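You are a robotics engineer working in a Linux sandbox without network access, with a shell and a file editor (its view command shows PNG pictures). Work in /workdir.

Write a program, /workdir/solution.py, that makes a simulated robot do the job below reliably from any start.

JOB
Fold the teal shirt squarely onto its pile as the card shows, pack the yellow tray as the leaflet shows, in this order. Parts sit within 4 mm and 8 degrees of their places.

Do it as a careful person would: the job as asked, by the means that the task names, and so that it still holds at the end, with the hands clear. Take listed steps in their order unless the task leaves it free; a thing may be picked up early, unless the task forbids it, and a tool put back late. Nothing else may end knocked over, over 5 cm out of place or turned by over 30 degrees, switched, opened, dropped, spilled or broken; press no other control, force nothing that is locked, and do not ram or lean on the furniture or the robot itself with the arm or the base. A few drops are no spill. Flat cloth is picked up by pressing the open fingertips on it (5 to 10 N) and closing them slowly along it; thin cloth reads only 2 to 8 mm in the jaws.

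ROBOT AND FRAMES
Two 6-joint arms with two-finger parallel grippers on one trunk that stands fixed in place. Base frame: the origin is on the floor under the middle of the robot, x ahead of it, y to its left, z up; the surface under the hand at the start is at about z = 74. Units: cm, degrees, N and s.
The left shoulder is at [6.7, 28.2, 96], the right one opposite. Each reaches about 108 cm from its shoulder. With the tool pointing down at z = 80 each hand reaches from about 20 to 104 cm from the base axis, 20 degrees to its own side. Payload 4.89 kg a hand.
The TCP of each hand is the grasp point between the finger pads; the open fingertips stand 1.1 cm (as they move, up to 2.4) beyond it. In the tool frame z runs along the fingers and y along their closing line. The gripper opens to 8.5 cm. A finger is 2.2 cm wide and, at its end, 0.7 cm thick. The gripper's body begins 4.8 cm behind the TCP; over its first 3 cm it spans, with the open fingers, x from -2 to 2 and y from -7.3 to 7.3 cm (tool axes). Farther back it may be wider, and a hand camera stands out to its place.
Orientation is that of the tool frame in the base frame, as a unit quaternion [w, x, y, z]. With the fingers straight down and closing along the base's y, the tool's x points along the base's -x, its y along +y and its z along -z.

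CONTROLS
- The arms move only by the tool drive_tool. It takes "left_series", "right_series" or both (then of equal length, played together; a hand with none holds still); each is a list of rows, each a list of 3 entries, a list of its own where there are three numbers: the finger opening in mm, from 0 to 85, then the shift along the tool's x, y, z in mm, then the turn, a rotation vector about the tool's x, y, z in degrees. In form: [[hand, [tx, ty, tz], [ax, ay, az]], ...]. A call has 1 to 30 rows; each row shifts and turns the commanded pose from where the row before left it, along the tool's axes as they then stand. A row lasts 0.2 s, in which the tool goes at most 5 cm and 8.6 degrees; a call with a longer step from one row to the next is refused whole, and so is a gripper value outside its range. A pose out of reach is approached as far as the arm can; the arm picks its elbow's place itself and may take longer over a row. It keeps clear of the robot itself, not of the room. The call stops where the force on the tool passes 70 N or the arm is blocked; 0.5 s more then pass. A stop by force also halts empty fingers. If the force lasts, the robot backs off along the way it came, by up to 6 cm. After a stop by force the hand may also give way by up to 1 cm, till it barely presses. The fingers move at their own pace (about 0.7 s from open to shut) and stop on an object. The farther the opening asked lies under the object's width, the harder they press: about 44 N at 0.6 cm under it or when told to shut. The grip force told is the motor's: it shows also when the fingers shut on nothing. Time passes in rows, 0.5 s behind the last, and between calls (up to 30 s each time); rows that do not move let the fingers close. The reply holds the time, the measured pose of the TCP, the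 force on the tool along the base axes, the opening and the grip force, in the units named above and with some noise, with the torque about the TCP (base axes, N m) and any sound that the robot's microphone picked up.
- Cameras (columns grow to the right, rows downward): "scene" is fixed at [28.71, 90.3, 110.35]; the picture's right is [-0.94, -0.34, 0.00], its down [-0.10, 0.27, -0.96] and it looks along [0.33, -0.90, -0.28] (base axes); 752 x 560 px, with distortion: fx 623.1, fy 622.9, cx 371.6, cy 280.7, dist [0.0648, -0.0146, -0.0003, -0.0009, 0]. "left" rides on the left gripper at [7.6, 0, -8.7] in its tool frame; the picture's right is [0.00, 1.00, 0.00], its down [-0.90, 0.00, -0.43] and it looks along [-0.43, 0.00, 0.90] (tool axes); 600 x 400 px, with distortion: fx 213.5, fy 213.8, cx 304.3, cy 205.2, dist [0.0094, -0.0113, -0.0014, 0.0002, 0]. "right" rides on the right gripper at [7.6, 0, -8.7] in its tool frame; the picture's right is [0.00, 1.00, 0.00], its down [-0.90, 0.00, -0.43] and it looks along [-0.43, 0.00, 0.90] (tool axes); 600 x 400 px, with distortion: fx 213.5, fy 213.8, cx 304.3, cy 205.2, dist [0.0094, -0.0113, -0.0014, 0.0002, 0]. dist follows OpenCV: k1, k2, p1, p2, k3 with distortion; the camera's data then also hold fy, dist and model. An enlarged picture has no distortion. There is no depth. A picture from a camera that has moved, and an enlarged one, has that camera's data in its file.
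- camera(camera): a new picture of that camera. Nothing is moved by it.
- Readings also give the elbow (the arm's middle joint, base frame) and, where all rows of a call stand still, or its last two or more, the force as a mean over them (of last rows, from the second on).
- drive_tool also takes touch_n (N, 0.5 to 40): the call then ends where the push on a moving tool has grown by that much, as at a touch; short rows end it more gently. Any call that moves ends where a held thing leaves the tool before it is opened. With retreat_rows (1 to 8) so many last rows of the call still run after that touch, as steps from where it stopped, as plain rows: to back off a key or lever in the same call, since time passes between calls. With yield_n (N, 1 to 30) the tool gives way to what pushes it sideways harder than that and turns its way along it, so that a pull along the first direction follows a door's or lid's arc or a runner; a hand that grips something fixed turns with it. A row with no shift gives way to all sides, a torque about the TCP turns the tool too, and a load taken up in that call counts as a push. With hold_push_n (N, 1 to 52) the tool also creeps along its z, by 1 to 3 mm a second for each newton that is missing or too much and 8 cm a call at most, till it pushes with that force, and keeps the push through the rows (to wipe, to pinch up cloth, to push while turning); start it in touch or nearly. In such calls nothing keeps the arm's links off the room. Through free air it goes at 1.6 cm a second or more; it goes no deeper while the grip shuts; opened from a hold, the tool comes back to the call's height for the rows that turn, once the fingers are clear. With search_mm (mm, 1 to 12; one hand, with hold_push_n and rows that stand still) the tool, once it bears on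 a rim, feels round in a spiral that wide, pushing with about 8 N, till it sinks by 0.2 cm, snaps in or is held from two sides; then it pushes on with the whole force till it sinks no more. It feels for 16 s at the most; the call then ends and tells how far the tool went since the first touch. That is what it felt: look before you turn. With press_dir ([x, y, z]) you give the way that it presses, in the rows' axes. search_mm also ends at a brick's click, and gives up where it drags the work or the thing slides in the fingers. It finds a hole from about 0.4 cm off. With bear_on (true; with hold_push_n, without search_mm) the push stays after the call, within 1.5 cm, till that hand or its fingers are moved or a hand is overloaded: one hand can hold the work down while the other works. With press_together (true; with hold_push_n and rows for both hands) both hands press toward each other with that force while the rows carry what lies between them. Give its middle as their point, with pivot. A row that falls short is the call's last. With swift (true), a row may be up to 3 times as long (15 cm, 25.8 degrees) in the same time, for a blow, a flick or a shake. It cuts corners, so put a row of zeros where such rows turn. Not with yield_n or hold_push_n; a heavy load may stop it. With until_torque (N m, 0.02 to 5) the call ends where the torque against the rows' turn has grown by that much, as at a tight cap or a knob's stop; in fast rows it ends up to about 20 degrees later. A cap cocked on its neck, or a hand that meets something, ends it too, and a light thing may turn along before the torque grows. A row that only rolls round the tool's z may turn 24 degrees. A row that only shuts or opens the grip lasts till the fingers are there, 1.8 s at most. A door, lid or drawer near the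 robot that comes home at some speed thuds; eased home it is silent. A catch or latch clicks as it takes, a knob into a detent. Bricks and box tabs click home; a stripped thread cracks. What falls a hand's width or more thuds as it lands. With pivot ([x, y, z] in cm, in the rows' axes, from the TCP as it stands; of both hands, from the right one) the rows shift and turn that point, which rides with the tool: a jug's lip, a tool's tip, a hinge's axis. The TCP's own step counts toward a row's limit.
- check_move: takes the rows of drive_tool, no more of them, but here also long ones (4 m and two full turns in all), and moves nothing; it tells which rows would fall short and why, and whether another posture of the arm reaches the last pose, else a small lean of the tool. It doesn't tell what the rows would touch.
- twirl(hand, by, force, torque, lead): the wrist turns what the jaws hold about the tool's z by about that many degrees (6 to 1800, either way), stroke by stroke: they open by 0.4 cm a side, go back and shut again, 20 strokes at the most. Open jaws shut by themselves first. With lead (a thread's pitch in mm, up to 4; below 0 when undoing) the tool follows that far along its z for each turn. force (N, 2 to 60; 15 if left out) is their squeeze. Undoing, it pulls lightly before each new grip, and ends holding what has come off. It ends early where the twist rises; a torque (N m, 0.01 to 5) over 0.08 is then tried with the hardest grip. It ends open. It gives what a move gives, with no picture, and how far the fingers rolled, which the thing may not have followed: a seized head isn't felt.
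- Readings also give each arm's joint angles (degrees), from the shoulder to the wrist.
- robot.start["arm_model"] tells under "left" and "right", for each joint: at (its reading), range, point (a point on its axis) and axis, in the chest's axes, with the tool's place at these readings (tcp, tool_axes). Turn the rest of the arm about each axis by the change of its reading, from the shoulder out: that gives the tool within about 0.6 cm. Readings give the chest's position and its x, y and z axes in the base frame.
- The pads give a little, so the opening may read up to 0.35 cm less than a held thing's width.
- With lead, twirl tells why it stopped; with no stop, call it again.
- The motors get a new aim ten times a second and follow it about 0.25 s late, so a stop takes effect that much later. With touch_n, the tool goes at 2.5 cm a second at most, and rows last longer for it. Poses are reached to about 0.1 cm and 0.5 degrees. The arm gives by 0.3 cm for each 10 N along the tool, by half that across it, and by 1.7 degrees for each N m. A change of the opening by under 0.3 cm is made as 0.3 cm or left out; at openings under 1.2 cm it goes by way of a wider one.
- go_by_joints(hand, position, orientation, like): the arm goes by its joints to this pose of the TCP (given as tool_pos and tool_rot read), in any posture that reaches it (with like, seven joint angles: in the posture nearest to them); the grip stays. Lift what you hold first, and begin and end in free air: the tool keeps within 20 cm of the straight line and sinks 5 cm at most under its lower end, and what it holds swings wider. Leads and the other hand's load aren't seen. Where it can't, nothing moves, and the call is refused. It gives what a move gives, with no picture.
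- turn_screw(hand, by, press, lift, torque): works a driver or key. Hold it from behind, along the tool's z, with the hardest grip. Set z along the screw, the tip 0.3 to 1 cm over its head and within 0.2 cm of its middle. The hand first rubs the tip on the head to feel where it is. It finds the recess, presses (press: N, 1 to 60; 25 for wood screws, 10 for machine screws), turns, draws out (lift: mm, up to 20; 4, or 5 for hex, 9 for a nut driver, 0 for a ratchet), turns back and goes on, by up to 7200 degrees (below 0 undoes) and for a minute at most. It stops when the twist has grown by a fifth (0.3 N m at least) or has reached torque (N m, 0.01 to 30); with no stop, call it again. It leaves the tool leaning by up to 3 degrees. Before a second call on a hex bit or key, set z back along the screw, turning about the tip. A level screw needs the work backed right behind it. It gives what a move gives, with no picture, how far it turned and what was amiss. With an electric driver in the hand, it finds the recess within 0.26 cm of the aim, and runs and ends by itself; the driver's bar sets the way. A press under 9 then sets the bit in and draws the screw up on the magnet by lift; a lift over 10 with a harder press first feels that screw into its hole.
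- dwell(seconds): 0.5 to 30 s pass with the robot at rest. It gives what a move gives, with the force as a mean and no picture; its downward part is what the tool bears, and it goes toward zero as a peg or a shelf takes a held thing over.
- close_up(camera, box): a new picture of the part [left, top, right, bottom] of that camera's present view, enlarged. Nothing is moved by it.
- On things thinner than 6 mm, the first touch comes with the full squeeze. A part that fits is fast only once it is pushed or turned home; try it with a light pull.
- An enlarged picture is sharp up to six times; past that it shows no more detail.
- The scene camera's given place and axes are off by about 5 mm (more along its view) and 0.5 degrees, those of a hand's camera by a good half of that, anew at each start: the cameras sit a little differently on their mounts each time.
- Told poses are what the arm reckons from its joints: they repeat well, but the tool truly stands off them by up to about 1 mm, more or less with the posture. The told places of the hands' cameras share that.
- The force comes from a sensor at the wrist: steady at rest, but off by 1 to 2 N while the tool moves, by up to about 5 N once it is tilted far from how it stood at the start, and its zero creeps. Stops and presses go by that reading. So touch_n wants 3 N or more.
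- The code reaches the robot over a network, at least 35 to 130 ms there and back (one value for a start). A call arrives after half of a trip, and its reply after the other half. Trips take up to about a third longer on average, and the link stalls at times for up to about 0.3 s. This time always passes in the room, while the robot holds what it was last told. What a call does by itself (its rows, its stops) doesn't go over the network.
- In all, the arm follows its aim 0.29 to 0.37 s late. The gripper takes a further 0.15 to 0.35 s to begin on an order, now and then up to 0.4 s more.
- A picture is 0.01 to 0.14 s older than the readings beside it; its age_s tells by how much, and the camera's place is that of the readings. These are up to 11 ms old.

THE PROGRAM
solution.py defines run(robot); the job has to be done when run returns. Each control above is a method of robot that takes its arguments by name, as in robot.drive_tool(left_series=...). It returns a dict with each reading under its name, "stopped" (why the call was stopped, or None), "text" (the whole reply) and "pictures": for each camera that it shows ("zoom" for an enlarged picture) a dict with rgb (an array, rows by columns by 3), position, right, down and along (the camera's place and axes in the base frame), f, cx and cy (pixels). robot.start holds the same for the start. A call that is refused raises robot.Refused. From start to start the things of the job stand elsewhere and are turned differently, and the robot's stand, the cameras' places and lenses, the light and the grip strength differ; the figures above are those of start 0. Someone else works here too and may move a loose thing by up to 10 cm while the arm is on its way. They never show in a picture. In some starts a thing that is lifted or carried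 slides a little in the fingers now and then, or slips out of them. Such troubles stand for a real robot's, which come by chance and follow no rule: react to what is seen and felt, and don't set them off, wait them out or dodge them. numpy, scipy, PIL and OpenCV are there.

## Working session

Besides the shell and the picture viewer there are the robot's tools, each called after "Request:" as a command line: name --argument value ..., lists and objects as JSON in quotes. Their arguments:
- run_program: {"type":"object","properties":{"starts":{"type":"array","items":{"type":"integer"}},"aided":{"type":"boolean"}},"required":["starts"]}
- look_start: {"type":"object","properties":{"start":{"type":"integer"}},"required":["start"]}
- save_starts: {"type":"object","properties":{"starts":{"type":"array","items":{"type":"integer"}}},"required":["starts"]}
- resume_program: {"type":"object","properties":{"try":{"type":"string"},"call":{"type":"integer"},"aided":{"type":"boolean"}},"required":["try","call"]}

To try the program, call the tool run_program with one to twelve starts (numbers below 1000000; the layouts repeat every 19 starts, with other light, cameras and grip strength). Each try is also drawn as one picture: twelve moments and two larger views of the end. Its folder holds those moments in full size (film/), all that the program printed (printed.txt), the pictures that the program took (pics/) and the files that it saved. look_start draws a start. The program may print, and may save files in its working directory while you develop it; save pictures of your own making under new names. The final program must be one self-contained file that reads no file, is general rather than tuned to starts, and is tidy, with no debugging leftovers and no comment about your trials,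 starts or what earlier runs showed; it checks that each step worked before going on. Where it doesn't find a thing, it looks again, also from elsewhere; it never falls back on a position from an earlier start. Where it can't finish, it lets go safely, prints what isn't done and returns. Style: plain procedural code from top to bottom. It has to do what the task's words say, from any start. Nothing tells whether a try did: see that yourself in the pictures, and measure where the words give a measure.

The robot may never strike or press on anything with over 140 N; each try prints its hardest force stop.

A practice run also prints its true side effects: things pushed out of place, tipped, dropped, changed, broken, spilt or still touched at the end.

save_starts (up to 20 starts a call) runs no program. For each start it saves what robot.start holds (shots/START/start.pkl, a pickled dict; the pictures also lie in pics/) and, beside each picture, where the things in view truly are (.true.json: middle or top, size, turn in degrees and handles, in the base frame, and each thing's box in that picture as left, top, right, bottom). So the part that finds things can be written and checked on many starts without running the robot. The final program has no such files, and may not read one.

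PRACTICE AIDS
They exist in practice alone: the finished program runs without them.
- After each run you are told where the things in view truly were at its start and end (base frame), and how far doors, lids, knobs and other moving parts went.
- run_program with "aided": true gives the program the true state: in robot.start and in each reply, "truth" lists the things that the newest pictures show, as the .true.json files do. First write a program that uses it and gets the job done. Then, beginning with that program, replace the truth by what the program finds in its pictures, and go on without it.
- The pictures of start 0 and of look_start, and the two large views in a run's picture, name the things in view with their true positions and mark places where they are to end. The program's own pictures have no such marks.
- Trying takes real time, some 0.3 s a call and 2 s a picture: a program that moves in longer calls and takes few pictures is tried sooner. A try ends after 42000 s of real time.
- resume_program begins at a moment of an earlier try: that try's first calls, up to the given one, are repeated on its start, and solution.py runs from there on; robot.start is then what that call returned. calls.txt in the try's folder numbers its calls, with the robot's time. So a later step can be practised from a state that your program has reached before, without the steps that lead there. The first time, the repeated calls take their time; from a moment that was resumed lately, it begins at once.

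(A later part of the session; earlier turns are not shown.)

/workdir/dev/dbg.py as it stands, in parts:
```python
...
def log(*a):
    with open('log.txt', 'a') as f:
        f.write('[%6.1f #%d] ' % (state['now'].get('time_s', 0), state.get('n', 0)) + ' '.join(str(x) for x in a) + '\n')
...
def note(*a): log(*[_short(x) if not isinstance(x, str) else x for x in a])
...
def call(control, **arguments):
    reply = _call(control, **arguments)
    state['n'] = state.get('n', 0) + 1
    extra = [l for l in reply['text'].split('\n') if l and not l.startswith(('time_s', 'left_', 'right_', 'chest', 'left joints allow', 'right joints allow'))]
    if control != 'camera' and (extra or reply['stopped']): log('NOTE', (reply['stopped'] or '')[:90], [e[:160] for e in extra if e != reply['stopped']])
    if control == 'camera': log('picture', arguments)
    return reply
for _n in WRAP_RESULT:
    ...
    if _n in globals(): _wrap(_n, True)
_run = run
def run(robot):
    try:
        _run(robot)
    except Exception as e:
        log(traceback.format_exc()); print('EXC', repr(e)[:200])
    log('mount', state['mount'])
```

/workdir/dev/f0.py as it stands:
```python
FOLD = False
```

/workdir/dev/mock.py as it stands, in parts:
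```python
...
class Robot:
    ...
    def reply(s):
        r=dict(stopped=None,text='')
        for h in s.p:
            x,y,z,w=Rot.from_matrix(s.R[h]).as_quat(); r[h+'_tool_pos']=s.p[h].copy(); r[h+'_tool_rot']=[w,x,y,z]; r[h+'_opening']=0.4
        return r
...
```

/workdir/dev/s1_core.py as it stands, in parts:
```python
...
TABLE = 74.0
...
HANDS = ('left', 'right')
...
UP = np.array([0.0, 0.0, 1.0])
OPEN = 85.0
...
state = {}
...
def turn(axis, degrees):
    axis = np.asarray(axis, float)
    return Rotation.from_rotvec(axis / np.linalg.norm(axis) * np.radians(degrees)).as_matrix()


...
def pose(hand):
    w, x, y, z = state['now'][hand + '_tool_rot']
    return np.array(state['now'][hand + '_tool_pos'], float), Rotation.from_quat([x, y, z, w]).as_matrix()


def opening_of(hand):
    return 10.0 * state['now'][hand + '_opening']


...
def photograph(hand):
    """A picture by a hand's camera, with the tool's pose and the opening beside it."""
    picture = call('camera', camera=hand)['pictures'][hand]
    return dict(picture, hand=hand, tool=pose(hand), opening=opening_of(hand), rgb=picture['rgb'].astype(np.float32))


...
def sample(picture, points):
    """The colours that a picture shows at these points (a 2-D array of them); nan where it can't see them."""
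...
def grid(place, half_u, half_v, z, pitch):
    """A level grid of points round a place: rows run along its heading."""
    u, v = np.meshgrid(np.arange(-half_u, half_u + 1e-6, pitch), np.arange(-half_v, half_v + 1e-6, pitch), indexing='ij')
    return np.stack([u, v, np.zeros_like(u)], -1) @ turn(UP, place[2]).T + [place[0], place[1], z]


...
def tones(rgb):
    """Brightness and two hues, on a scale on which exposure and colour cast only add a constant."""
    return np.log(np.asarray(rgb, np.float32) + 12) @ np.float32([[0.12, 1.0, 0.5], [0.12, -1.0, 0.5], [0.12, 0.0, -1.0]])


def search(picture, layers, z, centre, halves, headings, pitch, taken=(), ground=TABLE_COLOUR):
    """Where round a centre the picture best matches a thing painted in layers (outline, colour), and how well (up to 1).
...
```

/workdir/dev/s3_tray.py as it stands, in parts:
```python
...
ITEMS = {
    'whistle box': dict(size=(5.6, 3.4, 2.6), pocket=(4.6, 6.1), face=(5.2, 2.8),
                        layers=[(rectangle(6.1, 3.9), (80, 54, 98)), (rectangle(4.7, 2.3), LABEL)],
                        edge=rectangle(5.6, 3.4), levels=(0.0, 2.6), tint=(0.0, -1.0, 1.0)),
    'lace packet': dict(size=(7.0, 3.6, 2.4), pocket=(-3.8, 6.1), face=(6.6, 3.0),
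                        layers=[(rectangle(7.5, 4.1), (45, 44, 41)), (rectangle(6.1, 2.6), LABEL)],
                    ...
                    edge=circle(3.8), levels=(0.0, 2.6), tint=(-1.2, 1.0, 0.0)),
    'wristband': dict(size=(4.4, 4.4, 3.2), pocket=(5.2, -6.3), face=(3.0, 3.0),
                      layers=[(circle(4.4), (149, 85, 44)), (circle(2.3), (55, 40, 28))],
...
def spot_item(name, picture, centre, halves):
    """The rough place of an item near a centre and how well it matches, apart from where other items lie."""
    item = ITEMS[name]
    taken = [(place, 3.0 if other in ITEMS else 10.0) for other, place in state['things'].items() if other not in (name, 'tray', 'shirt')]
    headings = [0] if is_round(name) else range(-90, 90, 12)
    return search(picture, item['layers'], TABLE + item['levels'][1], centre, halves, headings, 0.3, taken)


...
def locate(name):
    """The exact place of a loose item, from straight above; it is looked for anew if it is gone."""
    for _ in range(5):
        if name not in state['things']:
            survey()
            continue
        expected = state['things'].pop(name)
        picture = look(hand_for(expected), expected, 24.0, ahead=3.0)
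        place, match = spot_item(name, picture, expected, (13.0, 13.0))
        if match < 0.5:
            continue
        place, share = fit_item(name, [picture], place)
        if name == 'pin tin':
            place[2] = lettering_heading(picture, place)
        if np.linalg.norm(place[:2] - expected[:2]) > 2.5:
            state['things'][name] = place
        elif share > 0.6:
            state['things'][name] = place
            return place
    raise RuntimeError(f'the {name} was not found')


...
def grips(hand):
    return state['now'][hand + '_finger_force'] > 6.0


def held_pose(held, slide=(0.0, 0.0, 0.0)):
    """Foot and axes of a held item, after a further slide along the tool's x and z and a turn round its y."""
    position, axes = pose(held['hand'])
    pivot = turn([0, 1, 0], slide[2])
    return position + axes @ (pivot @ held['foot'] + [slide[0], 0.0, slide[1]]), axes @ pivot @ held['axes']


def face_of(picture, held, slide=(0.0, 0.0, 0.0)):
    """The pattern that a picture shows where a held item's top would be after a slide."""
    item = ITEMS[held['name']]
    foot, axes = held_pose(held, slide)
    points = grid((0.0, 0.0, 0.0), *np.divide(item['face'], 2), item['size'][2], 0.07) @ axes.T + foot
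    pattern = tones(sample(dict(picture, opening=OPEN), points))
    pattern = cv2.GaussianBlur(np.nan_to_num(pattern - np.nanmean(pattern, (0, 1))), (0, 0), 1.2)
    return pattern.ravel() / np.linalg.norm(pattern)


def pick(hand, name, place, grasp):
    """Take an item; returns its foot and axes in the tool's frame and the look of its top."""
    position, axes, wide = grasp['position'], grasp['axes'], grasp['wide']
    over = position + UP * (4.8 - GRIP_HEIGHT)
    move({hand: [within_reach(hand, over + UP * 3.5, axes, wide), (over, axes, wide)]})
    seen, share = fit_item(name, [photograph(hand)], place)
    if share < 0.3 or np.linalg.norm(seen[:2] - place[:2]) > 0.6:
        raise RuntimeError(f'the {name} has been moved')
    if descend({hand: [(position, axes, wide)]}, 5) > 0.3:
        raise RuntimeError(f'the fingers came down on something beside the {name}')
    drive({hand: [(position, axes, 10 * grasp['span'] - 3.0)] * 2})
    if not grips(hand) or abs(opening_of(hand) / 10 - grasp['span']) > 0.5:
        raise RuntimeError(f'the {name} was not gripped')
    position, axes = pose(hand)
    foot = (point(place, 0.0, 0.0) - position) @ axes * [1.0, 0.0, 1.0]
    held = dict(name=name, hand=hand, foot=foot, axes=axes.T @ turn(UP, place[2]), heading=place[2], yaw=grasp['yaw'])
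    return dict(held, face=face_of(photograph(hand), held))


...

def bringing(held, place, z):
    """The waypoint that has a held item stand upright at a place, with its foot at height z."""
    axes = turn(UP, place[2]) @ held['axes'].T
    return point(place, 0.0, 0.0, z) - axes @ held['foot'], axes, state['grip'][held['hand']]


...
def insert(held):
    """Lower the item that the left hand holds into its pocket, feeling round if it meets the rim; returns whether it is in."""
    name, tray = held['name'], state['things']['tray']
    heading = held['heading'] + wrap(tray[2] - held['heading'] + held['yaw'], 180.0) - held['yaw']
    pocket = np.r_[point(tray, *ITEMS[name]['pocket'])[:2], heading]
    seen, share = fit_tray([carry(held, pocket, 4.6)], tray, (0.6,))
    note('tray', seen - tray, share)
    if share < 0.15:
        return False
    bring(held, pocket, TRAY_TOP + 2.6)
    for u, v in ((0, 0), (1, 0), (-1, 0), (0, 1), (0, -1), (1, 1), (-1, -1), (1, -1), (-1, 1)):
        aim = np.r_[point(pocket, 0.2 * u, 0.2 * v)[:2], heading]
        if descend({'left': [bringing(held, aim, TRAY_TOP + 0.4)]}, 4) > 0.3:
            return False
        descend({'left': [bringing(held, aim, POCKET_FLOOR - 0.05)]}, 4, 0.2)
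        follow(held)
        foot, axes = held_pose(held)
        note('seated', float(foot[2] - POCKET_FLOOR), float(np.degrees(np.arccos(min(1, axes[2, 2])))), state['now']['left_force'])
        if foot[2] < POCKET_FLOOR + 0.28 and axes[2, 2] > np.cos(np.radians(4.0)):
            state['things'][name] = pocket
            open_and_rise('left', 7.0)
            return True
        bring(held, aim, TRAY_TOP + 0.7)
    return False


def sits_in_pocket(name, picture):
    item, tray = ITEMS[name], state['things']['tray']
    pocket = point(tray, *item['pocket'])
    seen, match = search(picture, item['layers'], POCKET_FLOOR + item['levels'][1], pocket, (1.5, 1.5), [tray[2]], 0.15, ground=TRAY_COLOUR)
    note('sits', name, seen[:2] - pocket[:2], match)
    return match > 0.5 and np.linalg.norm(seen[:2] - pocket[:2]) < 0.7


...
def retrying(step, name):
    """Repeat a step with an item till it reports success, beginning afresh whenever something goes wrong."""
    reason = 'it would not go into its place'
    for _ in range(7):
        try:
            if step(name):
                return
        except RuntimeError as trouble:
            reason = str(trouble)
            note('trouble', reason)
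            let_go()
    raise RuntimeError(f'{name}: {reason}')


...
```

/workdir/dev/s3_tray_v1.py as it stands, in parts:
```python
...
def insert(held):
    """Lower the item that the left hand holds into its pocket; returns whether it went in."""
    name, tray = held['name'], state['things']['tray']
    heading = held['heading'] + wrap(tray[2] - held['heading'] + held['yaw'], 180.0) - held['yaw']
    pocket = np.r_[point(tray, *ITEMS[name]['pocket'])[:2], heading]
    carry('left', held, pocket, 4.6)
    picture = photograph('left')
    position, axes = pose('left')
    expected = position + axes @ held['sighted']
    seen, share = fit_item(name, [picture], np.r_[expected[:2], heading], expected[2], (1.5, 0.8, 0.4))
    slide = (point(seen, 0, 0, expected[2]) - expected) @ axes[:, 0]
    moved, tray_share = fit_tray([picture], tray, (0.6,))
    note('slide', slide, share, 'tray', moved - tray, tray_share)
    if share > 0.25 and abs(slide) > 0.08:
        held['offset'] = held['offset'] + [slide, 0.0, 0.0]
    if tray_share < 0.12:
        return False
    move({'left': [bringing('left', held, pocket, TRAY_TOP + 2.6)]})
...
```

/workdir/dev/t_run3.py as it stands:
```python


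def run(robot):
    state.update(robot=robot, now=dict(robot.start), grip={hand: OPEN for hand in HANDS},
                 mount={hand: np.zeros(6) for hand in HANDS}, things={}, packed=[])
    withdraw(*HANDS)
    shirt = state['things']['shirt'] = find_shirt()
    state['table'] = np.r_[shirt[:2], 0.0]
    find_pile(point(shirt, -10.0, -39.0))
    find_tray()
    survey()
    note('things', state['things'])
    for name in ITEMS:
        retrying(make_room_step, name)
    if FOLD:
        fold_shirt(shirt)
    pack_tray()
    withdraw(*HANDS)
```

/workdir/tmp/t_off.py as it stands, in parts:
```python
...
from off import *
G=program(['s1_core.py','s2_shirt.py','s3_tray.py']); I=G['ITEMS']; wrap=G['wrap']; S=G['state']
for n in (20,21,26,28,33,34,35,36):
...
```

View /workdir/tmp/m.png

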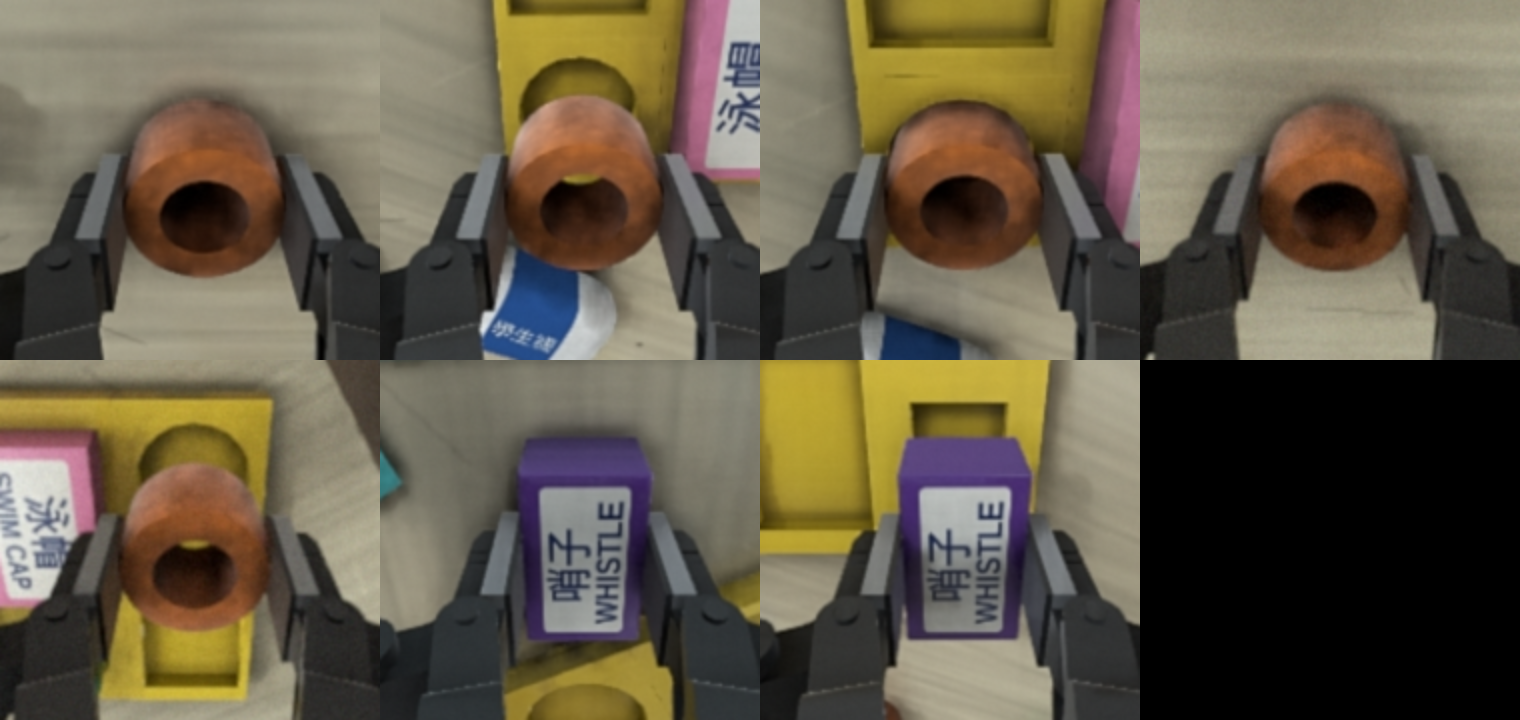

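```bash
cd /workdir/dev; python3 - <<'EOF'
s=open('s3_tray.py').read()
s=s.replace('''    pattern = tones(sample(dict(picture, opening=OPEN), points))
    pattern = cv2.GaussianBlur(np.nan_to_num(pattern - np.nanmean(pattern, (0, 1))), (0, 0), 1.2)''',
'''    pattern = sample(dict(picture, opening=OPEN), points) @ item.get('face_tint', (0.5, 0.5, 0.0))
    pattern = cv2.GaussianBlur(np.nan_to_num(pattern - np.nanmean(pattern)), (0, 0), 1.2)''')
s=s.replace("face=(3.0, 3.0),","face=(3.0, 3.0), face_tint=(1.0, -1.0, 0.0),")
s=s.replace("return state['now'][hand + '_finger_force'] > 6.0","return state['now'][hand + '_finger_force'] > 0.5 or opening_of(hand) > state['grip'][hand] + 1.0")
s=s.replace('''    return search(picture, item['layers'], TABLE + item['levels'][1], centre, halves, headings, 0.3, taken)''',
'''    return search(picture, item['layers'], TABLE + item['levels'][1], centre, halves, headings, 0.3, taken)''')
s=s.replace("return match > 0.5 and np.linalg.norm(seen[:2] - pocket[:2]) < 0.7","return match > 0.3 and np.linalg.norm(seen[:2] - pocket[:2]) < 1.0")
open('s3_tray.py','w').write(s)
s=open('dbg.py').read()
s=s.replace("_run = run\n",'''if 'follow' in globals():
    _follow = follow
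    import pickle
    _HELD = []
    def follow(held):
        before = dict(held)
        h = held['hand']
        try:
            picture = _follow(held)
            _HELD.append((before, picture, pose(h)))
            return picture
        finally:
            t = [x for x in state['now'].get('truth', []) if x['name'] == held['name']]
            p, a = pose(h)
            if t:
                c = (np.array(t[0]['centre']) - p) @ a
                log('   true centre in tool', c, 'tilt', t[0]['tilt'], 'was', before['foot'] + before['axes'][:, 2] * ITEMS[held['name']]['size'][2] / 2)
            log('   grip', state['grip'][h], opening_of(h), state['now'][h + '_finger_force'])
_run = run
''')
s=s.replace("    log('mount', state['mount'])","    log('mount', state['mount'])\n    if globals().get('_HELD'): pickle.dump([(b, {k: (v.astype(np.uint8) if k == 'rgb' else v) for k, v in p.items()}, q) for b, p, q in _HELD], open('held.pkl', 'wb'))")
s=s.replace("    if control == 'camera': log('picture', arguments)","    if control == 'camera': log('picture', arguments)\n    elif globals().get('VERBOSE'): log('      ', control, [(reply.get(h + '_opening'), reply.get(h + '_finger_force')) for h in HANDS])")
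open('dbg.py','w').write(s)
EOF
echo "VERBOSE = True" > v.py; sed -i 's/for _ in range(7):/for _ in range(4):/; s/for _ in range(5):/for _ in range(3):/' s3_tray.py
./mk.sh s1_core.py s2_shirt.py s3_tray.py t_run3.py f0.py v.py
```

```text
(no output)
```

Request:
run_program --starts '[3,1,7]' --aided true

```text
start 3: the program ran to its end; ended at 362 s after 242 calls; force stops 0; side effects: none; picture: runs/016_start3/film.png
truly, at the start (base frame, cm): teal sports shirt middle [67.4, 5.0, 74.2], its own corners (two of the hem, then the upper outer ends) [[44.3, -11.7, 74.2], [44.3, 21.6, 74.2], [78.9, 30.2, 74.3], [78.9, -20.2, 74.3]], the middle of its top edge [87.7, 5.0, 74.2], 100% lying open; sports tray middle [56.1, 39.2, 74.6], turned 25.0 degrees; sock roll middle [73.9, 37.7, 75.7], turned 88.0 degrees; wristband middle [75.2, 49.0, 75.6], turned 49.0 degrees; pin tin middle [73.2, 60.9, 75.3], turned -150.0 degrees; swim cap box middle [82.6, 36.4, 75.3], turned 150.0 degrees; lace packet middle [82.6, -42.4, 75.2], turned 26.0 degrees; whistle box middle [83.1, -29.8, 75.3], turned -91.0 degrees; folded sports shirt middle [60.9, -32.5, 77.1], turned -84.0 degrees; folded sports shirt middle [60.9, -31.8, 75.0], turned -87.0 degrees; tray leaflet middle [98.9, 44.3, 87.3], turned -89.0 degrees
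truly, at the end (base frame, cm): teal sports shirt middle [67.4, 5.0, 74.2], its own corners (two of the hem, then the upper outer ends) [[44.3, -11.7, 74.2], [44.3, 21.6, 74.2], [78.9, 30.2, 74.3], [78.9, -20.2, 74.3]], the middle of its top edge [87.7, 5.0, 74.2], 100% lying open; sports tray middle [56.1, 39.2, 74.6], turned 25.0 degrees; sock roll middle [73.9, 37.7, 75.7], turned 88.0 degrees; wristband middle [75.2, 49.0, 75.6], turned 49.0 degrees; pin tin middle [73.2, 60.9, 75.3], turned -150.0 degrees; swim cap box middle [59.3, 40.6, 75.7], turned -155.0 degrees; lace packet middle [50.1, 43.1, 75.6], turned 25.0 degrees; whistle box middle [57.7, 46.6, 75.7], turned -155.0 degrees; folded sports shirt middle [60.9, -32.5, 77.1], turned -84.0 degrees; folded sports shirt middle [60.9, -31.8, 75.0], turned -87.0 degrees
EXC RuntimeError('swim cap box: the swim cap box was not found')

start 1: the program ran to its end; ended at 269 s after 189 calls; force stops 0; side effects: none; picture: runs/016_start1/film.png
truly, at the start (base frame, cm): teal sports shirt middle [77.4, -10.0, 74.2], its own corners (two of the hem, then the upper outer ends) [[54.2, -26.7, 74.2], [54.3, 6.6, 74.2], [88.9, 15.2, 74.3], [88.9, -35.3, 74.3]], the middle of its top edge [97.7, -10.0, 74.2], 100% lying open; sports tray middle [60.8, 18.5, 74.6], turned 177.0 degrees; sock roll middle [78.6, 25.8, 75.7], turned 139.0 degrees; wristband middle [93.9, 32.2, 75.6], turned 142.0 degrees; pin tin middle [93.0, 18.5, 75.3], turned 49.0 degrees; swim cap box middle [72.1, 36.7, 75.3], turned -55.0 degrees; lace packet middle [86.5, -55.6, 75.2], turned -51.0 degrees; whistle box middle [89.7, -39.7, 75.3], turned 68.0 degrees; folded sports shirt middle [67.0, -51.0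, 77.1], turned -94.0 degrees; folded sports shirt middle [66.8, -51.0, 75.0], turned -97.0 degrees
truly, at the end (base frame, cm): teal sports shirt middle [77.4, -10.0, 74.2], its own corners (two of the hem, then the upper outer ends) [[54.2, -26.7, 74.2], [54.3, 6.6, 74.2], [88.9, 15.2, 74.3], [88.9, -35.3, 74.3]], the middle of its top edge [97.7, -10.0, 74.2], 100% lying open; sports tray middle [60.8, 18.5, 74.6], turned 177.0 degrees; sock roll middle [64.2, 24.7, 76.1], turned 178.0 degrees; wristband middle [55.9, 25.0, 76.0], turned 139.0 degrees; pin tin middle [66.1, 18.4, 75.7], turned 0.0 degrees; swim cap box middle [57.4, 18.6, 75.7], turned -3.0 degrees; lace packet middle [64.3, 12.2, 75.6], turned -2.0 degrees; whistle box middle [55.9, 12.7, 75.7], turned -3.0 degrees; folded sports shirt middle [67.0, -51.0, 77.1], turned -94.0 degrees; folded sports shirt middle [66.8, -51.0, 75.0], turned -97.0 degrees

start 7: the program ran to its end; ended at 406 s after 268 calls; force stops 0; side effects: none; picture: runs/016_start7/film.png
truly, at the start (base frame, cm): teal sports shirt middle [67.4, -10.0, 74.2], its own corners (two of the hem, then the upper outer ends) [[44.2, -26.7, 74.2], [44.3, 6.6, 74.2], [78.9, 15.2, 74.3], [78.9, -35.3, 74.3]], the middle of its top edge [87.7, -10.0, 74.2], 100% lying open; sports tray middle [52.3, 28.9, 74.6], turned -99.0 degrees; sock roll middle [71.3, 17.6, 75.7], turned 0.0 degrees; wristband middle [60.5, 44.2, 75.6], turned 51.0 degrees; pin tin middle [81.8, 23.7, 75.3], turned -10.0 degrees; swim cap box middle [77.0, 36.5, 75.3], turned 3.0 degrees; lace packet middle [77.6, -40.5, 75.2], turned 148.0 degrees; whistle box middle [77.5, -59.8, 75.3], turned 43.0 degrees; folded sports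 shirt middle [56.3, -50.5, 77.1], turned -95.0 degrees; folding card middle [100.4, -24.0, 87.3], turned -90.0 degrees; folded sports shirt middle [56.1, -50.6, 75.0], turned -98.0 degrees
truly, at the end (base frame, cm): teal sports shirt middle [67.4, -10.0, 74.2], its own corners (two of the hem, then the upper outer ends) [[44.2, -26.7, 74.2], [44.3, 6.6, 74.2], [78.9, 15.2, 74.3], [78.9, -35.3, 74.3]], the middle of its top edge [87.7, -10.0, 74.2], 100% lying open; sports tray middle [52.3, 28.9, 74.6], turned -99.0 degrees; sock roll middle [69.3, 19.9, 75.7], turned 0.0 degrees; wristband middle [60.5, 44.2, 75.6], turned 51.0 degrees; pin tin middle [81.8, 23.7, 75.3], turned -10.0 degrees; swim cap box middle [51.7, 25.5, 75.7], turned 81.0 degrees; lace packet middle [59.0, 31.7, 75.6], turned -99.0 degrees; whistle box middle [57.6, 23.3, 75.7], turned 81.0 degrees; folded sports shirt middle [56.3, -50.5, 77.1], turned -95.0 degrees; folded sports shirt middle [56.1, -50.6, 75.0], turned -98.0 degrees
EXC RuntimeError('swim cap box: the swim cap box was not found')
```

```bash
cd /workdir; for s in 3 1 7; do echo == $s; grep -E "follow|seated|sits|trouble|true c|   grip|left the tool" runs/016_start$s/log.txt | cut -c9-120 | head -52; done; grep -B6 -A12 "pick {name: whistle" runs/016_start1/log.txt | head -20| cut -c1-130
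```

```text
== 3
#52] follow whistle box [-0.04  0.14 -1.  ] 0.05 0.08
#52]    true centre in tool [0.13 0.04 2.29] tilt 0 was [0.09 0.   2.29]
#52]    grip 31.0 33.7 9.3
#67] follow whistle box [ 0.28 -0.48  3.02] 0.31 0.35
#67]    true centre in tool [0.02 0.01 2.29] tilt 0 was [ 0.06 -0.    2.32]
#67]    grip 31.0 33.7 9.9
#71] follow whistle box [ 0.26 -0.4   2.67] 0.32 0.36
#71]    true centre in tool [0.02 0.05 2.33] tilt 0 was [ 0.06 -0.    2.32]
#71]    grip 31.0 33.7 8.6
#71] seated 0.01 0.06 (0.50, 0.50, 1.10)
#74] sits whistle box [-0.15 -0.3 ] 0.86
#84] follow lace packet [ 0.04 -0.02 -0.57] 0.03 0.04
#84]    true centre in tool [ 0.16 -0.03  2.37] tilt 0 was [0.05 0.   2.35]
#84]    grip 33.0 35.699999999999996 7.1
#99] follow lace packet [ 0.04 -0.05  0.49] 0.00 0.01
#99]    true centre in tool [0.07 0.04 2.29] tilt 0 was [0.03 0.   2.33]
#99]    grip 33.0 35.699999999999996 6.0
#103] follow lace packet [-0.01  0.03 -0.41] 0.01 0.01
#103]    true centre in tool [0.04 0.04 2.28] tilt 0 was [0.03 0.   2.33]
#103]    grip 33.0 35.699999999999996 6.3
#103] seated -0.05 0.11 (0.70, -0.50, 1.30)
#106] sits lace packet [ 0.15 -0.15] 0.91
#115] follow swim cap box [-0.03 -0.01 -0.95] 0.62 0.64
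#115]    true centre in tool [ 0.01 -0.02  2.2 ] tilt 0 was [-0.03  0.    2.13]
#115]    grip 45.0 47.599999999999994 7.2
#115] trouble the swim cap box slipped out of the fingers
#158] trouble the swim cap box was not found
#200] trouble the swim cap box was not found
#242] trouble the swim cap box was not found
== 1
#46] follow whistle box [ 0.05 -0.    0.5 ] 0.01 0.05
#46]    true centre in tool [ 0.13 -0.05  2.24] tilt 0 was [-0.01 -0.    2.24]
#46]    grip 31.0 33.6 5.3
#64] follow whistle box [ 0.01  0.02 -0.31] 0.02 0.03
#64]    true centre in tool [0.16 0.01 2.26] tilt 0 was [-0.01 -0.    2.25]
#64]    grip 31.0 33.6 5.8
#79] follow whistle box [ 0.17 -0.21  1.35] 0.10 0.13
#79]    true centre in tool [-0.04  0.    2.29] tilt 0 was [-0.    0.    2.24]
#79]    grip 31.0 33.6 5.0
#83] follow whistle box [ 0.15 -0.27  1.81] 0.10 0.11
#83]    true centre in tool [-0.09  0.03  2.25] tilt 0 was [-0.    0.    2.24]
#83]    grip 31.0 33.6 5.1
#83] seated 0.01 0.11 (0.40, 0.00, 3.10)
#86] sits whistle box [0.   0.15] 0.84
#96] follow lace packet [ 0.11 -0.14  0.29] 0.11 0.13
#96]    true centre in tool [0.01 0.05 2.34] tilt 0 was [ 0.04 -0.    2.34]
#96]    grip 33.0 35.5 5.7
#111] follow lace packet [ 0.15 -0.21 -0.95] 0.16 0.17
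#111]    true centre in tool [-0.12  0.05  2.35] tilt 0 was [0.01 0.   2.33]
#111]    grip 33.0 35.5 6.4
#115] follow lace packet [ 0.11 -0.12 -0.9 ] 0.15 0.17
#115]    true centre in tool [-0.12 -0.01  2.36] tilt 0 was [0.01 0.   2.33]
#115]    grip 33.0 35.5 6.4
#115] seated 0.03 0.44 (0.60, 0.20, 1.00)
#118] sits lace packet [-0.3  0. ] 0.85
#127] follow swim cap box [-0.02 -0.03  0.4 ] 0.24 0.27
#127]    true centre in tool [-0.17 -0.01  2.09] tilt 0 was [-0.05  0.    2.09]
#127]    grip 45.0 47.699999999999996 5.7
#131] follow swim cap box [-0.03 -0.05  0.55] 0.23 0.28
#131]    true centre in tool [-0.19 -0.    2.1 ] tilt 0 was [-0.05  0.    2.09]
#131]    grip 45.0 47.699999999999996 5.7
#131] seated 0.01 0.19 (-0.10, 0.20, 0.00)
#134] sits swim cap box [ 0.   -0.15] 0.87
#143] follow pin tin [-0.19  0.23 -0.94] 0.28 0.30
#143]    true centre in tool [0.2  0.08 2.26] tilt 1 was [ 0.03 -0.    2.27]
#143]    grip 35.0 37.599999999999994 17.7
#147] follow pin tin [-0.16  0.2  -1.18] 0.28 0.30
#147]    true centre in tool [0.19 0.08 2.24] tilt 1 was [ 0.03 -0.    2.27]
#147]    grip 35.0 37.599999999999994 17.8
#147] seated 0.87 0.37 (-0.20, 0.30, 0.80)
#151] follow pin tin [-0.18  0.24 -1.84] 0.24 0.26
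#151]    true centre in tool [0.18 0.14 2.3 ] tilt 1 was [ 0.03 -0.    2.27]
#151]    grip 35.0 37.599999999999994 18.1
#151] seated 0.03 0.22 (-0.10, 0.40, 1.50)
#154] sits pin tin [ 0. -0.] 0.94
#163] follow wristband [ 0.2  -0.26  2.06] 0.11 0.11
#163]    true centre in tool [-0.05  0.01  1.9 ] tilt 0 was [0.03 0.01 1.89]
#163]    grip 41.0 44.0 6.3
#167] follow wristband [-0.03  0.07 -3.64] 0.08 0.09
#167]    true centre in tool [-0.03  0.    1.91] tilt 0 was [0.03 0.01 1.89]
#167]    grip 41.0 44.0 6.4
#167] seated 0.02 0.17 (0.50, 0.20, 1.40)
== 7
#46] follow lace packet [-0.04 -0.    0.84] 0.01 0.02
#46]    true centre in tool [ 0.07 -0.04  2.38] tilt 0 was [0.01 0.   2.38]
#46]    grip 33.0 35.699999999999996 6.8
#59] follow sock roll [ 0.04 -0.02  0.43] 0.00 0.01
#59]    true centre in tool [-0.03  0.02  1.75] tilt 0 was [-0.01  0.01  1.69]
#59]    grip 43.0 45.8 6.1
#74] follow whistle box [ 0.09 -0.02  0.54] 0.04 0.10
#74]    true centre in tool [0.01 0.03 2.29] tilt 0 was [-0.03 -0.    2.24]
#74]    grip 31.0 33.6 5.6
#89] follow whistle box [-0.03  0.03 -0.41] 0.03 0.04
#89]    true centre in tool [ 0.01 -0.06  2.32] tilt 0 was [ 0.01 -0.    2.3 ]
#89]    grip 31.0 33.6 5.7
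#93] follow whistle box [ 0.02 -0.   -0.16] 0.04 0.04
#93]    true centre in tool [ 0.08 -0.09  2.29] tilt 0 was [ 0.01 -0.    2.3 ]
#93]    grip 31.0 33.6 5.5
#93] seated -0.01 0.29 (0.60, 0.20, 2.50)
#96] sits whistle box [-0.3   0.15] 0.86
#106] follow lace packet [ 0.06 -0.11  0.9 ] 0.05 0.05
#106]    true centre in tool [0.17 0.03 2.29] tilt 0 was [ 0.04 -0.01  2.29]
#106]    grip 33.0 35.699999999999996 5.4
#121] follow lace packet [ 0.03  0.04 -0.8 ] 0.16 0.18
#121]    true centre in tool [-0.06 -0.05  2.33] tilt 1 was [-0.03  0.01  2.35]
#121]    grip 33.0 35.699999999999996 5.9
#125] follow lace packet [-0.02  0.05 -0.51] 0.12 0.12
#125]    true centre in tool [-0.06 -0.04  2.38] tilt 0 was [-0.03  0.01  2.35]
#125]    grip 33.0 35.699999999999996 7.2
#125] seated 0.03 0.25 (-0.50, -0.90, 2.30)
#128] sits lace packet [-0.3  -0.15] 0.83
#137] follow swim cap box [ 0.03 -0.08  0.33] 0.54 0.55
#137]    true centre in tool [ 0.12 -0.02  2.16] tilt 0 was [ 0.08 -0.01  2.17]
#137]    grip 45.0 47.599999999999994 6.1
#141] follow swim cap box [0.01 0.03 0.08] 0.63 0.65
#141]    true centre in tool [ 0.05 -0.08  2.18] tilt 0 was [ 0.08 -0.01  2.17]
#141]    grip 45.0 47.599999999999994 6.1
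#141] trouble the swim cap box slipped out of the fingers
#184] trouble the swim cap box was not found
#226] trouble the swim cap box was not found
#268] trouble the swim cap box was not found
[  60.7 #39] < choose_grasp {cost: 2.27, position: [ 89.79 -39.59  77.55], yaw: 68.14, span: 3.40, fit_to_pack: True, wide: 54.00}
[  64.4 #40]        drive_tool [(8.51, 0.1), (5.44, 0.1)]
[  64.4 #41] picture {'camera': 'right'}
[  66.8 #42]        drive_tool [(8.51, 0.1), (5.44, 0.0)]
[  68.5 #43]        drive_tool [(8.51, 0.0), (3.36, 4.8)]
[  68.5 #44] picture {'camera': 'right'}
[  68.5 #44] < pick {name: whistle box, hand: right, foot: [-0.02 -0.    3.54], heading: 68.14, yaw: 68.14} open 85.1 33.6 cpu 0.0
[  68.5 #44] > set_aside ({name: whistle box, hand: right, foot: [-0.02 -0.    3.54], heading: 68.14, yaw: 68.14}, [ 89.79 -39.59 
[  70.3 #45]        drive_tool [(8.51, 0.1), (3.36, 5.3)]
[  70.3 #46] picture {'camera': 'right'}
[  70.3 #46] follow whistle box [ 0.05 -0.    0.5 ] 0.01 0.05
[  70.3 #46]    true centre in tool [ 0.13 -0.05  2.24] tilt 0 was [-0.01 -0.    2.24]
[  70.3 #46]    grip 31.0 33.6 5.3
[  71.5 #47]        drive_tool [(8.51, 0.1), (3.36, 5.1)]
[  73.4 #48]        drive_tool [(8.51, 0.1), (3.36, 5.1)]
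[  76.1 #49]        drive_tool [(8.51, 0.0), (4.93, 0.1)]
[  76.1 #49] < set_aside None open 85.1 49.3 cpu 0.2
[  79.0 #50]        drive_tool [(8.51, 0.0), (8.48, 0.0)]
[  81.9 #51]        drive_tool [(8.51, 0.2), (8.48, 0.0)]
--
```

```bash
cd /workdir/dev; python3 - <<'EOF'
s=open('s3_tray.py').read()
s=s.replace("return state['now'][hand + '_finger_force'] > 0.5 or opening_of(hand) > state['grip'][hand] + 1.0","return state['now'][hand + '_finger_force'] > 1.5")
a=s.index("def held_pose("); b=s.index("def pick(")
s=s[:a]+'''def slid(held, slide):
    """A held item's foot and axes in the tool's frame, after a slide along the tool's x and z and a turn round its y."""
    pivot = turn([0, 1, 0], slide[2])
    middle = np.array([0.0, 0.0, 1.5])
    return middle + pivot @ (held['foot'] - middle) + [slide[0], 0.0, slide[1]], pivot @ held['axes']


def face_of(held, rgb, slide=(0.0, 0.0, 0.0)):
    """The pattern that the hand's camera shows where a held item's top would be after a slide."""
    item = ITEMS[held['name']]
    position, axes = held['picture']['tool']
    foot, item_axes = slid(held, slide)
    points = (grid((0.0, 0.0, 0.0), *np.divide(item['face'], 2), item['size'][2], 0.07) @ item_axes.T + foot) @ axes.T + position
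    pattern = sample(dict(held['picture'], rgb=rgb, opening=OPEN), points) @ item.get('face_tint', (0.5, 0.5, 0.0))
    pattern = cv2.GaussianBlur(np.nan_to_num(pattern - np.nanmean(pattern)), (0, 0), 1.5)
    return pattern.ravel() / np.linalg.norm(pattern)


'''+s[b:]
s=s.replace('''    held = dict(name=name, hand=hand, foot=foot, axes=axes.T @ turn(UP, place[2]), heading=place[2], yaw=grasp['yaw'])
    return dict(held, face=face_of(photograph(hand), held))
''','''    return dict(name=name, hand=hand, foot=foot, axes=axes.T @ turn(UP, place[2]), heading=place[2], yaw=grasp['yaw'],
                picture=photograph(hand))
''')
s=s.replace('''"""Take an item; returns its foot and axes in the tool's frame and the look of its top."""''','''"""Take an item; returns its foot and axes in the tool's frame, with a picture of it in the fingers."""''')
a=s.index("def follow("); b=s.index("def bringing(")
s=s[:a]+'''def follow(held):
    """See whether a held item has slid or turned between the fingers, and take that into account; returns the picture."""
    picture = photograph(held['hand'])
    before = face_of(held, held['picture']['rgb'])

    def mismatch(slide):
        return np.sum((face_of(held, picture['rgb'], slide) - before) ** 2) + 0.1 * slide[0] ** 2 + 2e-4 * slide[2] ** 2

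    slide = min(((x, z, angle) for x in np.linspace(-0.6, 0.6, 5) for z in np.linspace(0.0, 1.0, 6) for angle in (-10, 0, 10)), key=mismatch)
    best = minimize(mismatch, slide, method='Nelder-Mead', options=dict(initial_simplex=slide + np.eye(4, 3) * [0.15, 0.15, 4.0], xatol=0.05))
    note('follow', held['name'], best.x, float(best.fun), float(mismatch((0, 0, 0))))
    if not grips(held['hand']) or best.fun > 0.8:
        raise RuntimeError(f'the {held["name"]} slipped out of the fingers')
    if mismatch((0.0, 0.0, 0.0)) > 1.5 * best.fun + 0.04:
        held['foot'], held['axes'] = slid(held, best.x)
        held['picture'] = picture
    return picture


'''+s[b:]
s=s.replace('''        foot, axes = held_pose(held)
''','''        position, axes = pose('left')
        foot, axes = position + axes @ held['foot'], axes @ held['axes']
''')
open('s3_tray.py','w').write(s)
s=open('dbg.py').read()
s=s.replace("_HELD.append((before, picture, pose(h)))","_HELD.append(({**before, 'picture': {**before['picture'], 'rgb': before['picture']['rgb'].astype(np.uint8)}}, picture, pose(h)))")
open('dbg.py','w').write(s)
EOF
./mk.sh s1_core.py s2_shirt.py s3_tray.py t_run3.py f0.py
```

```text
(no output)
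```

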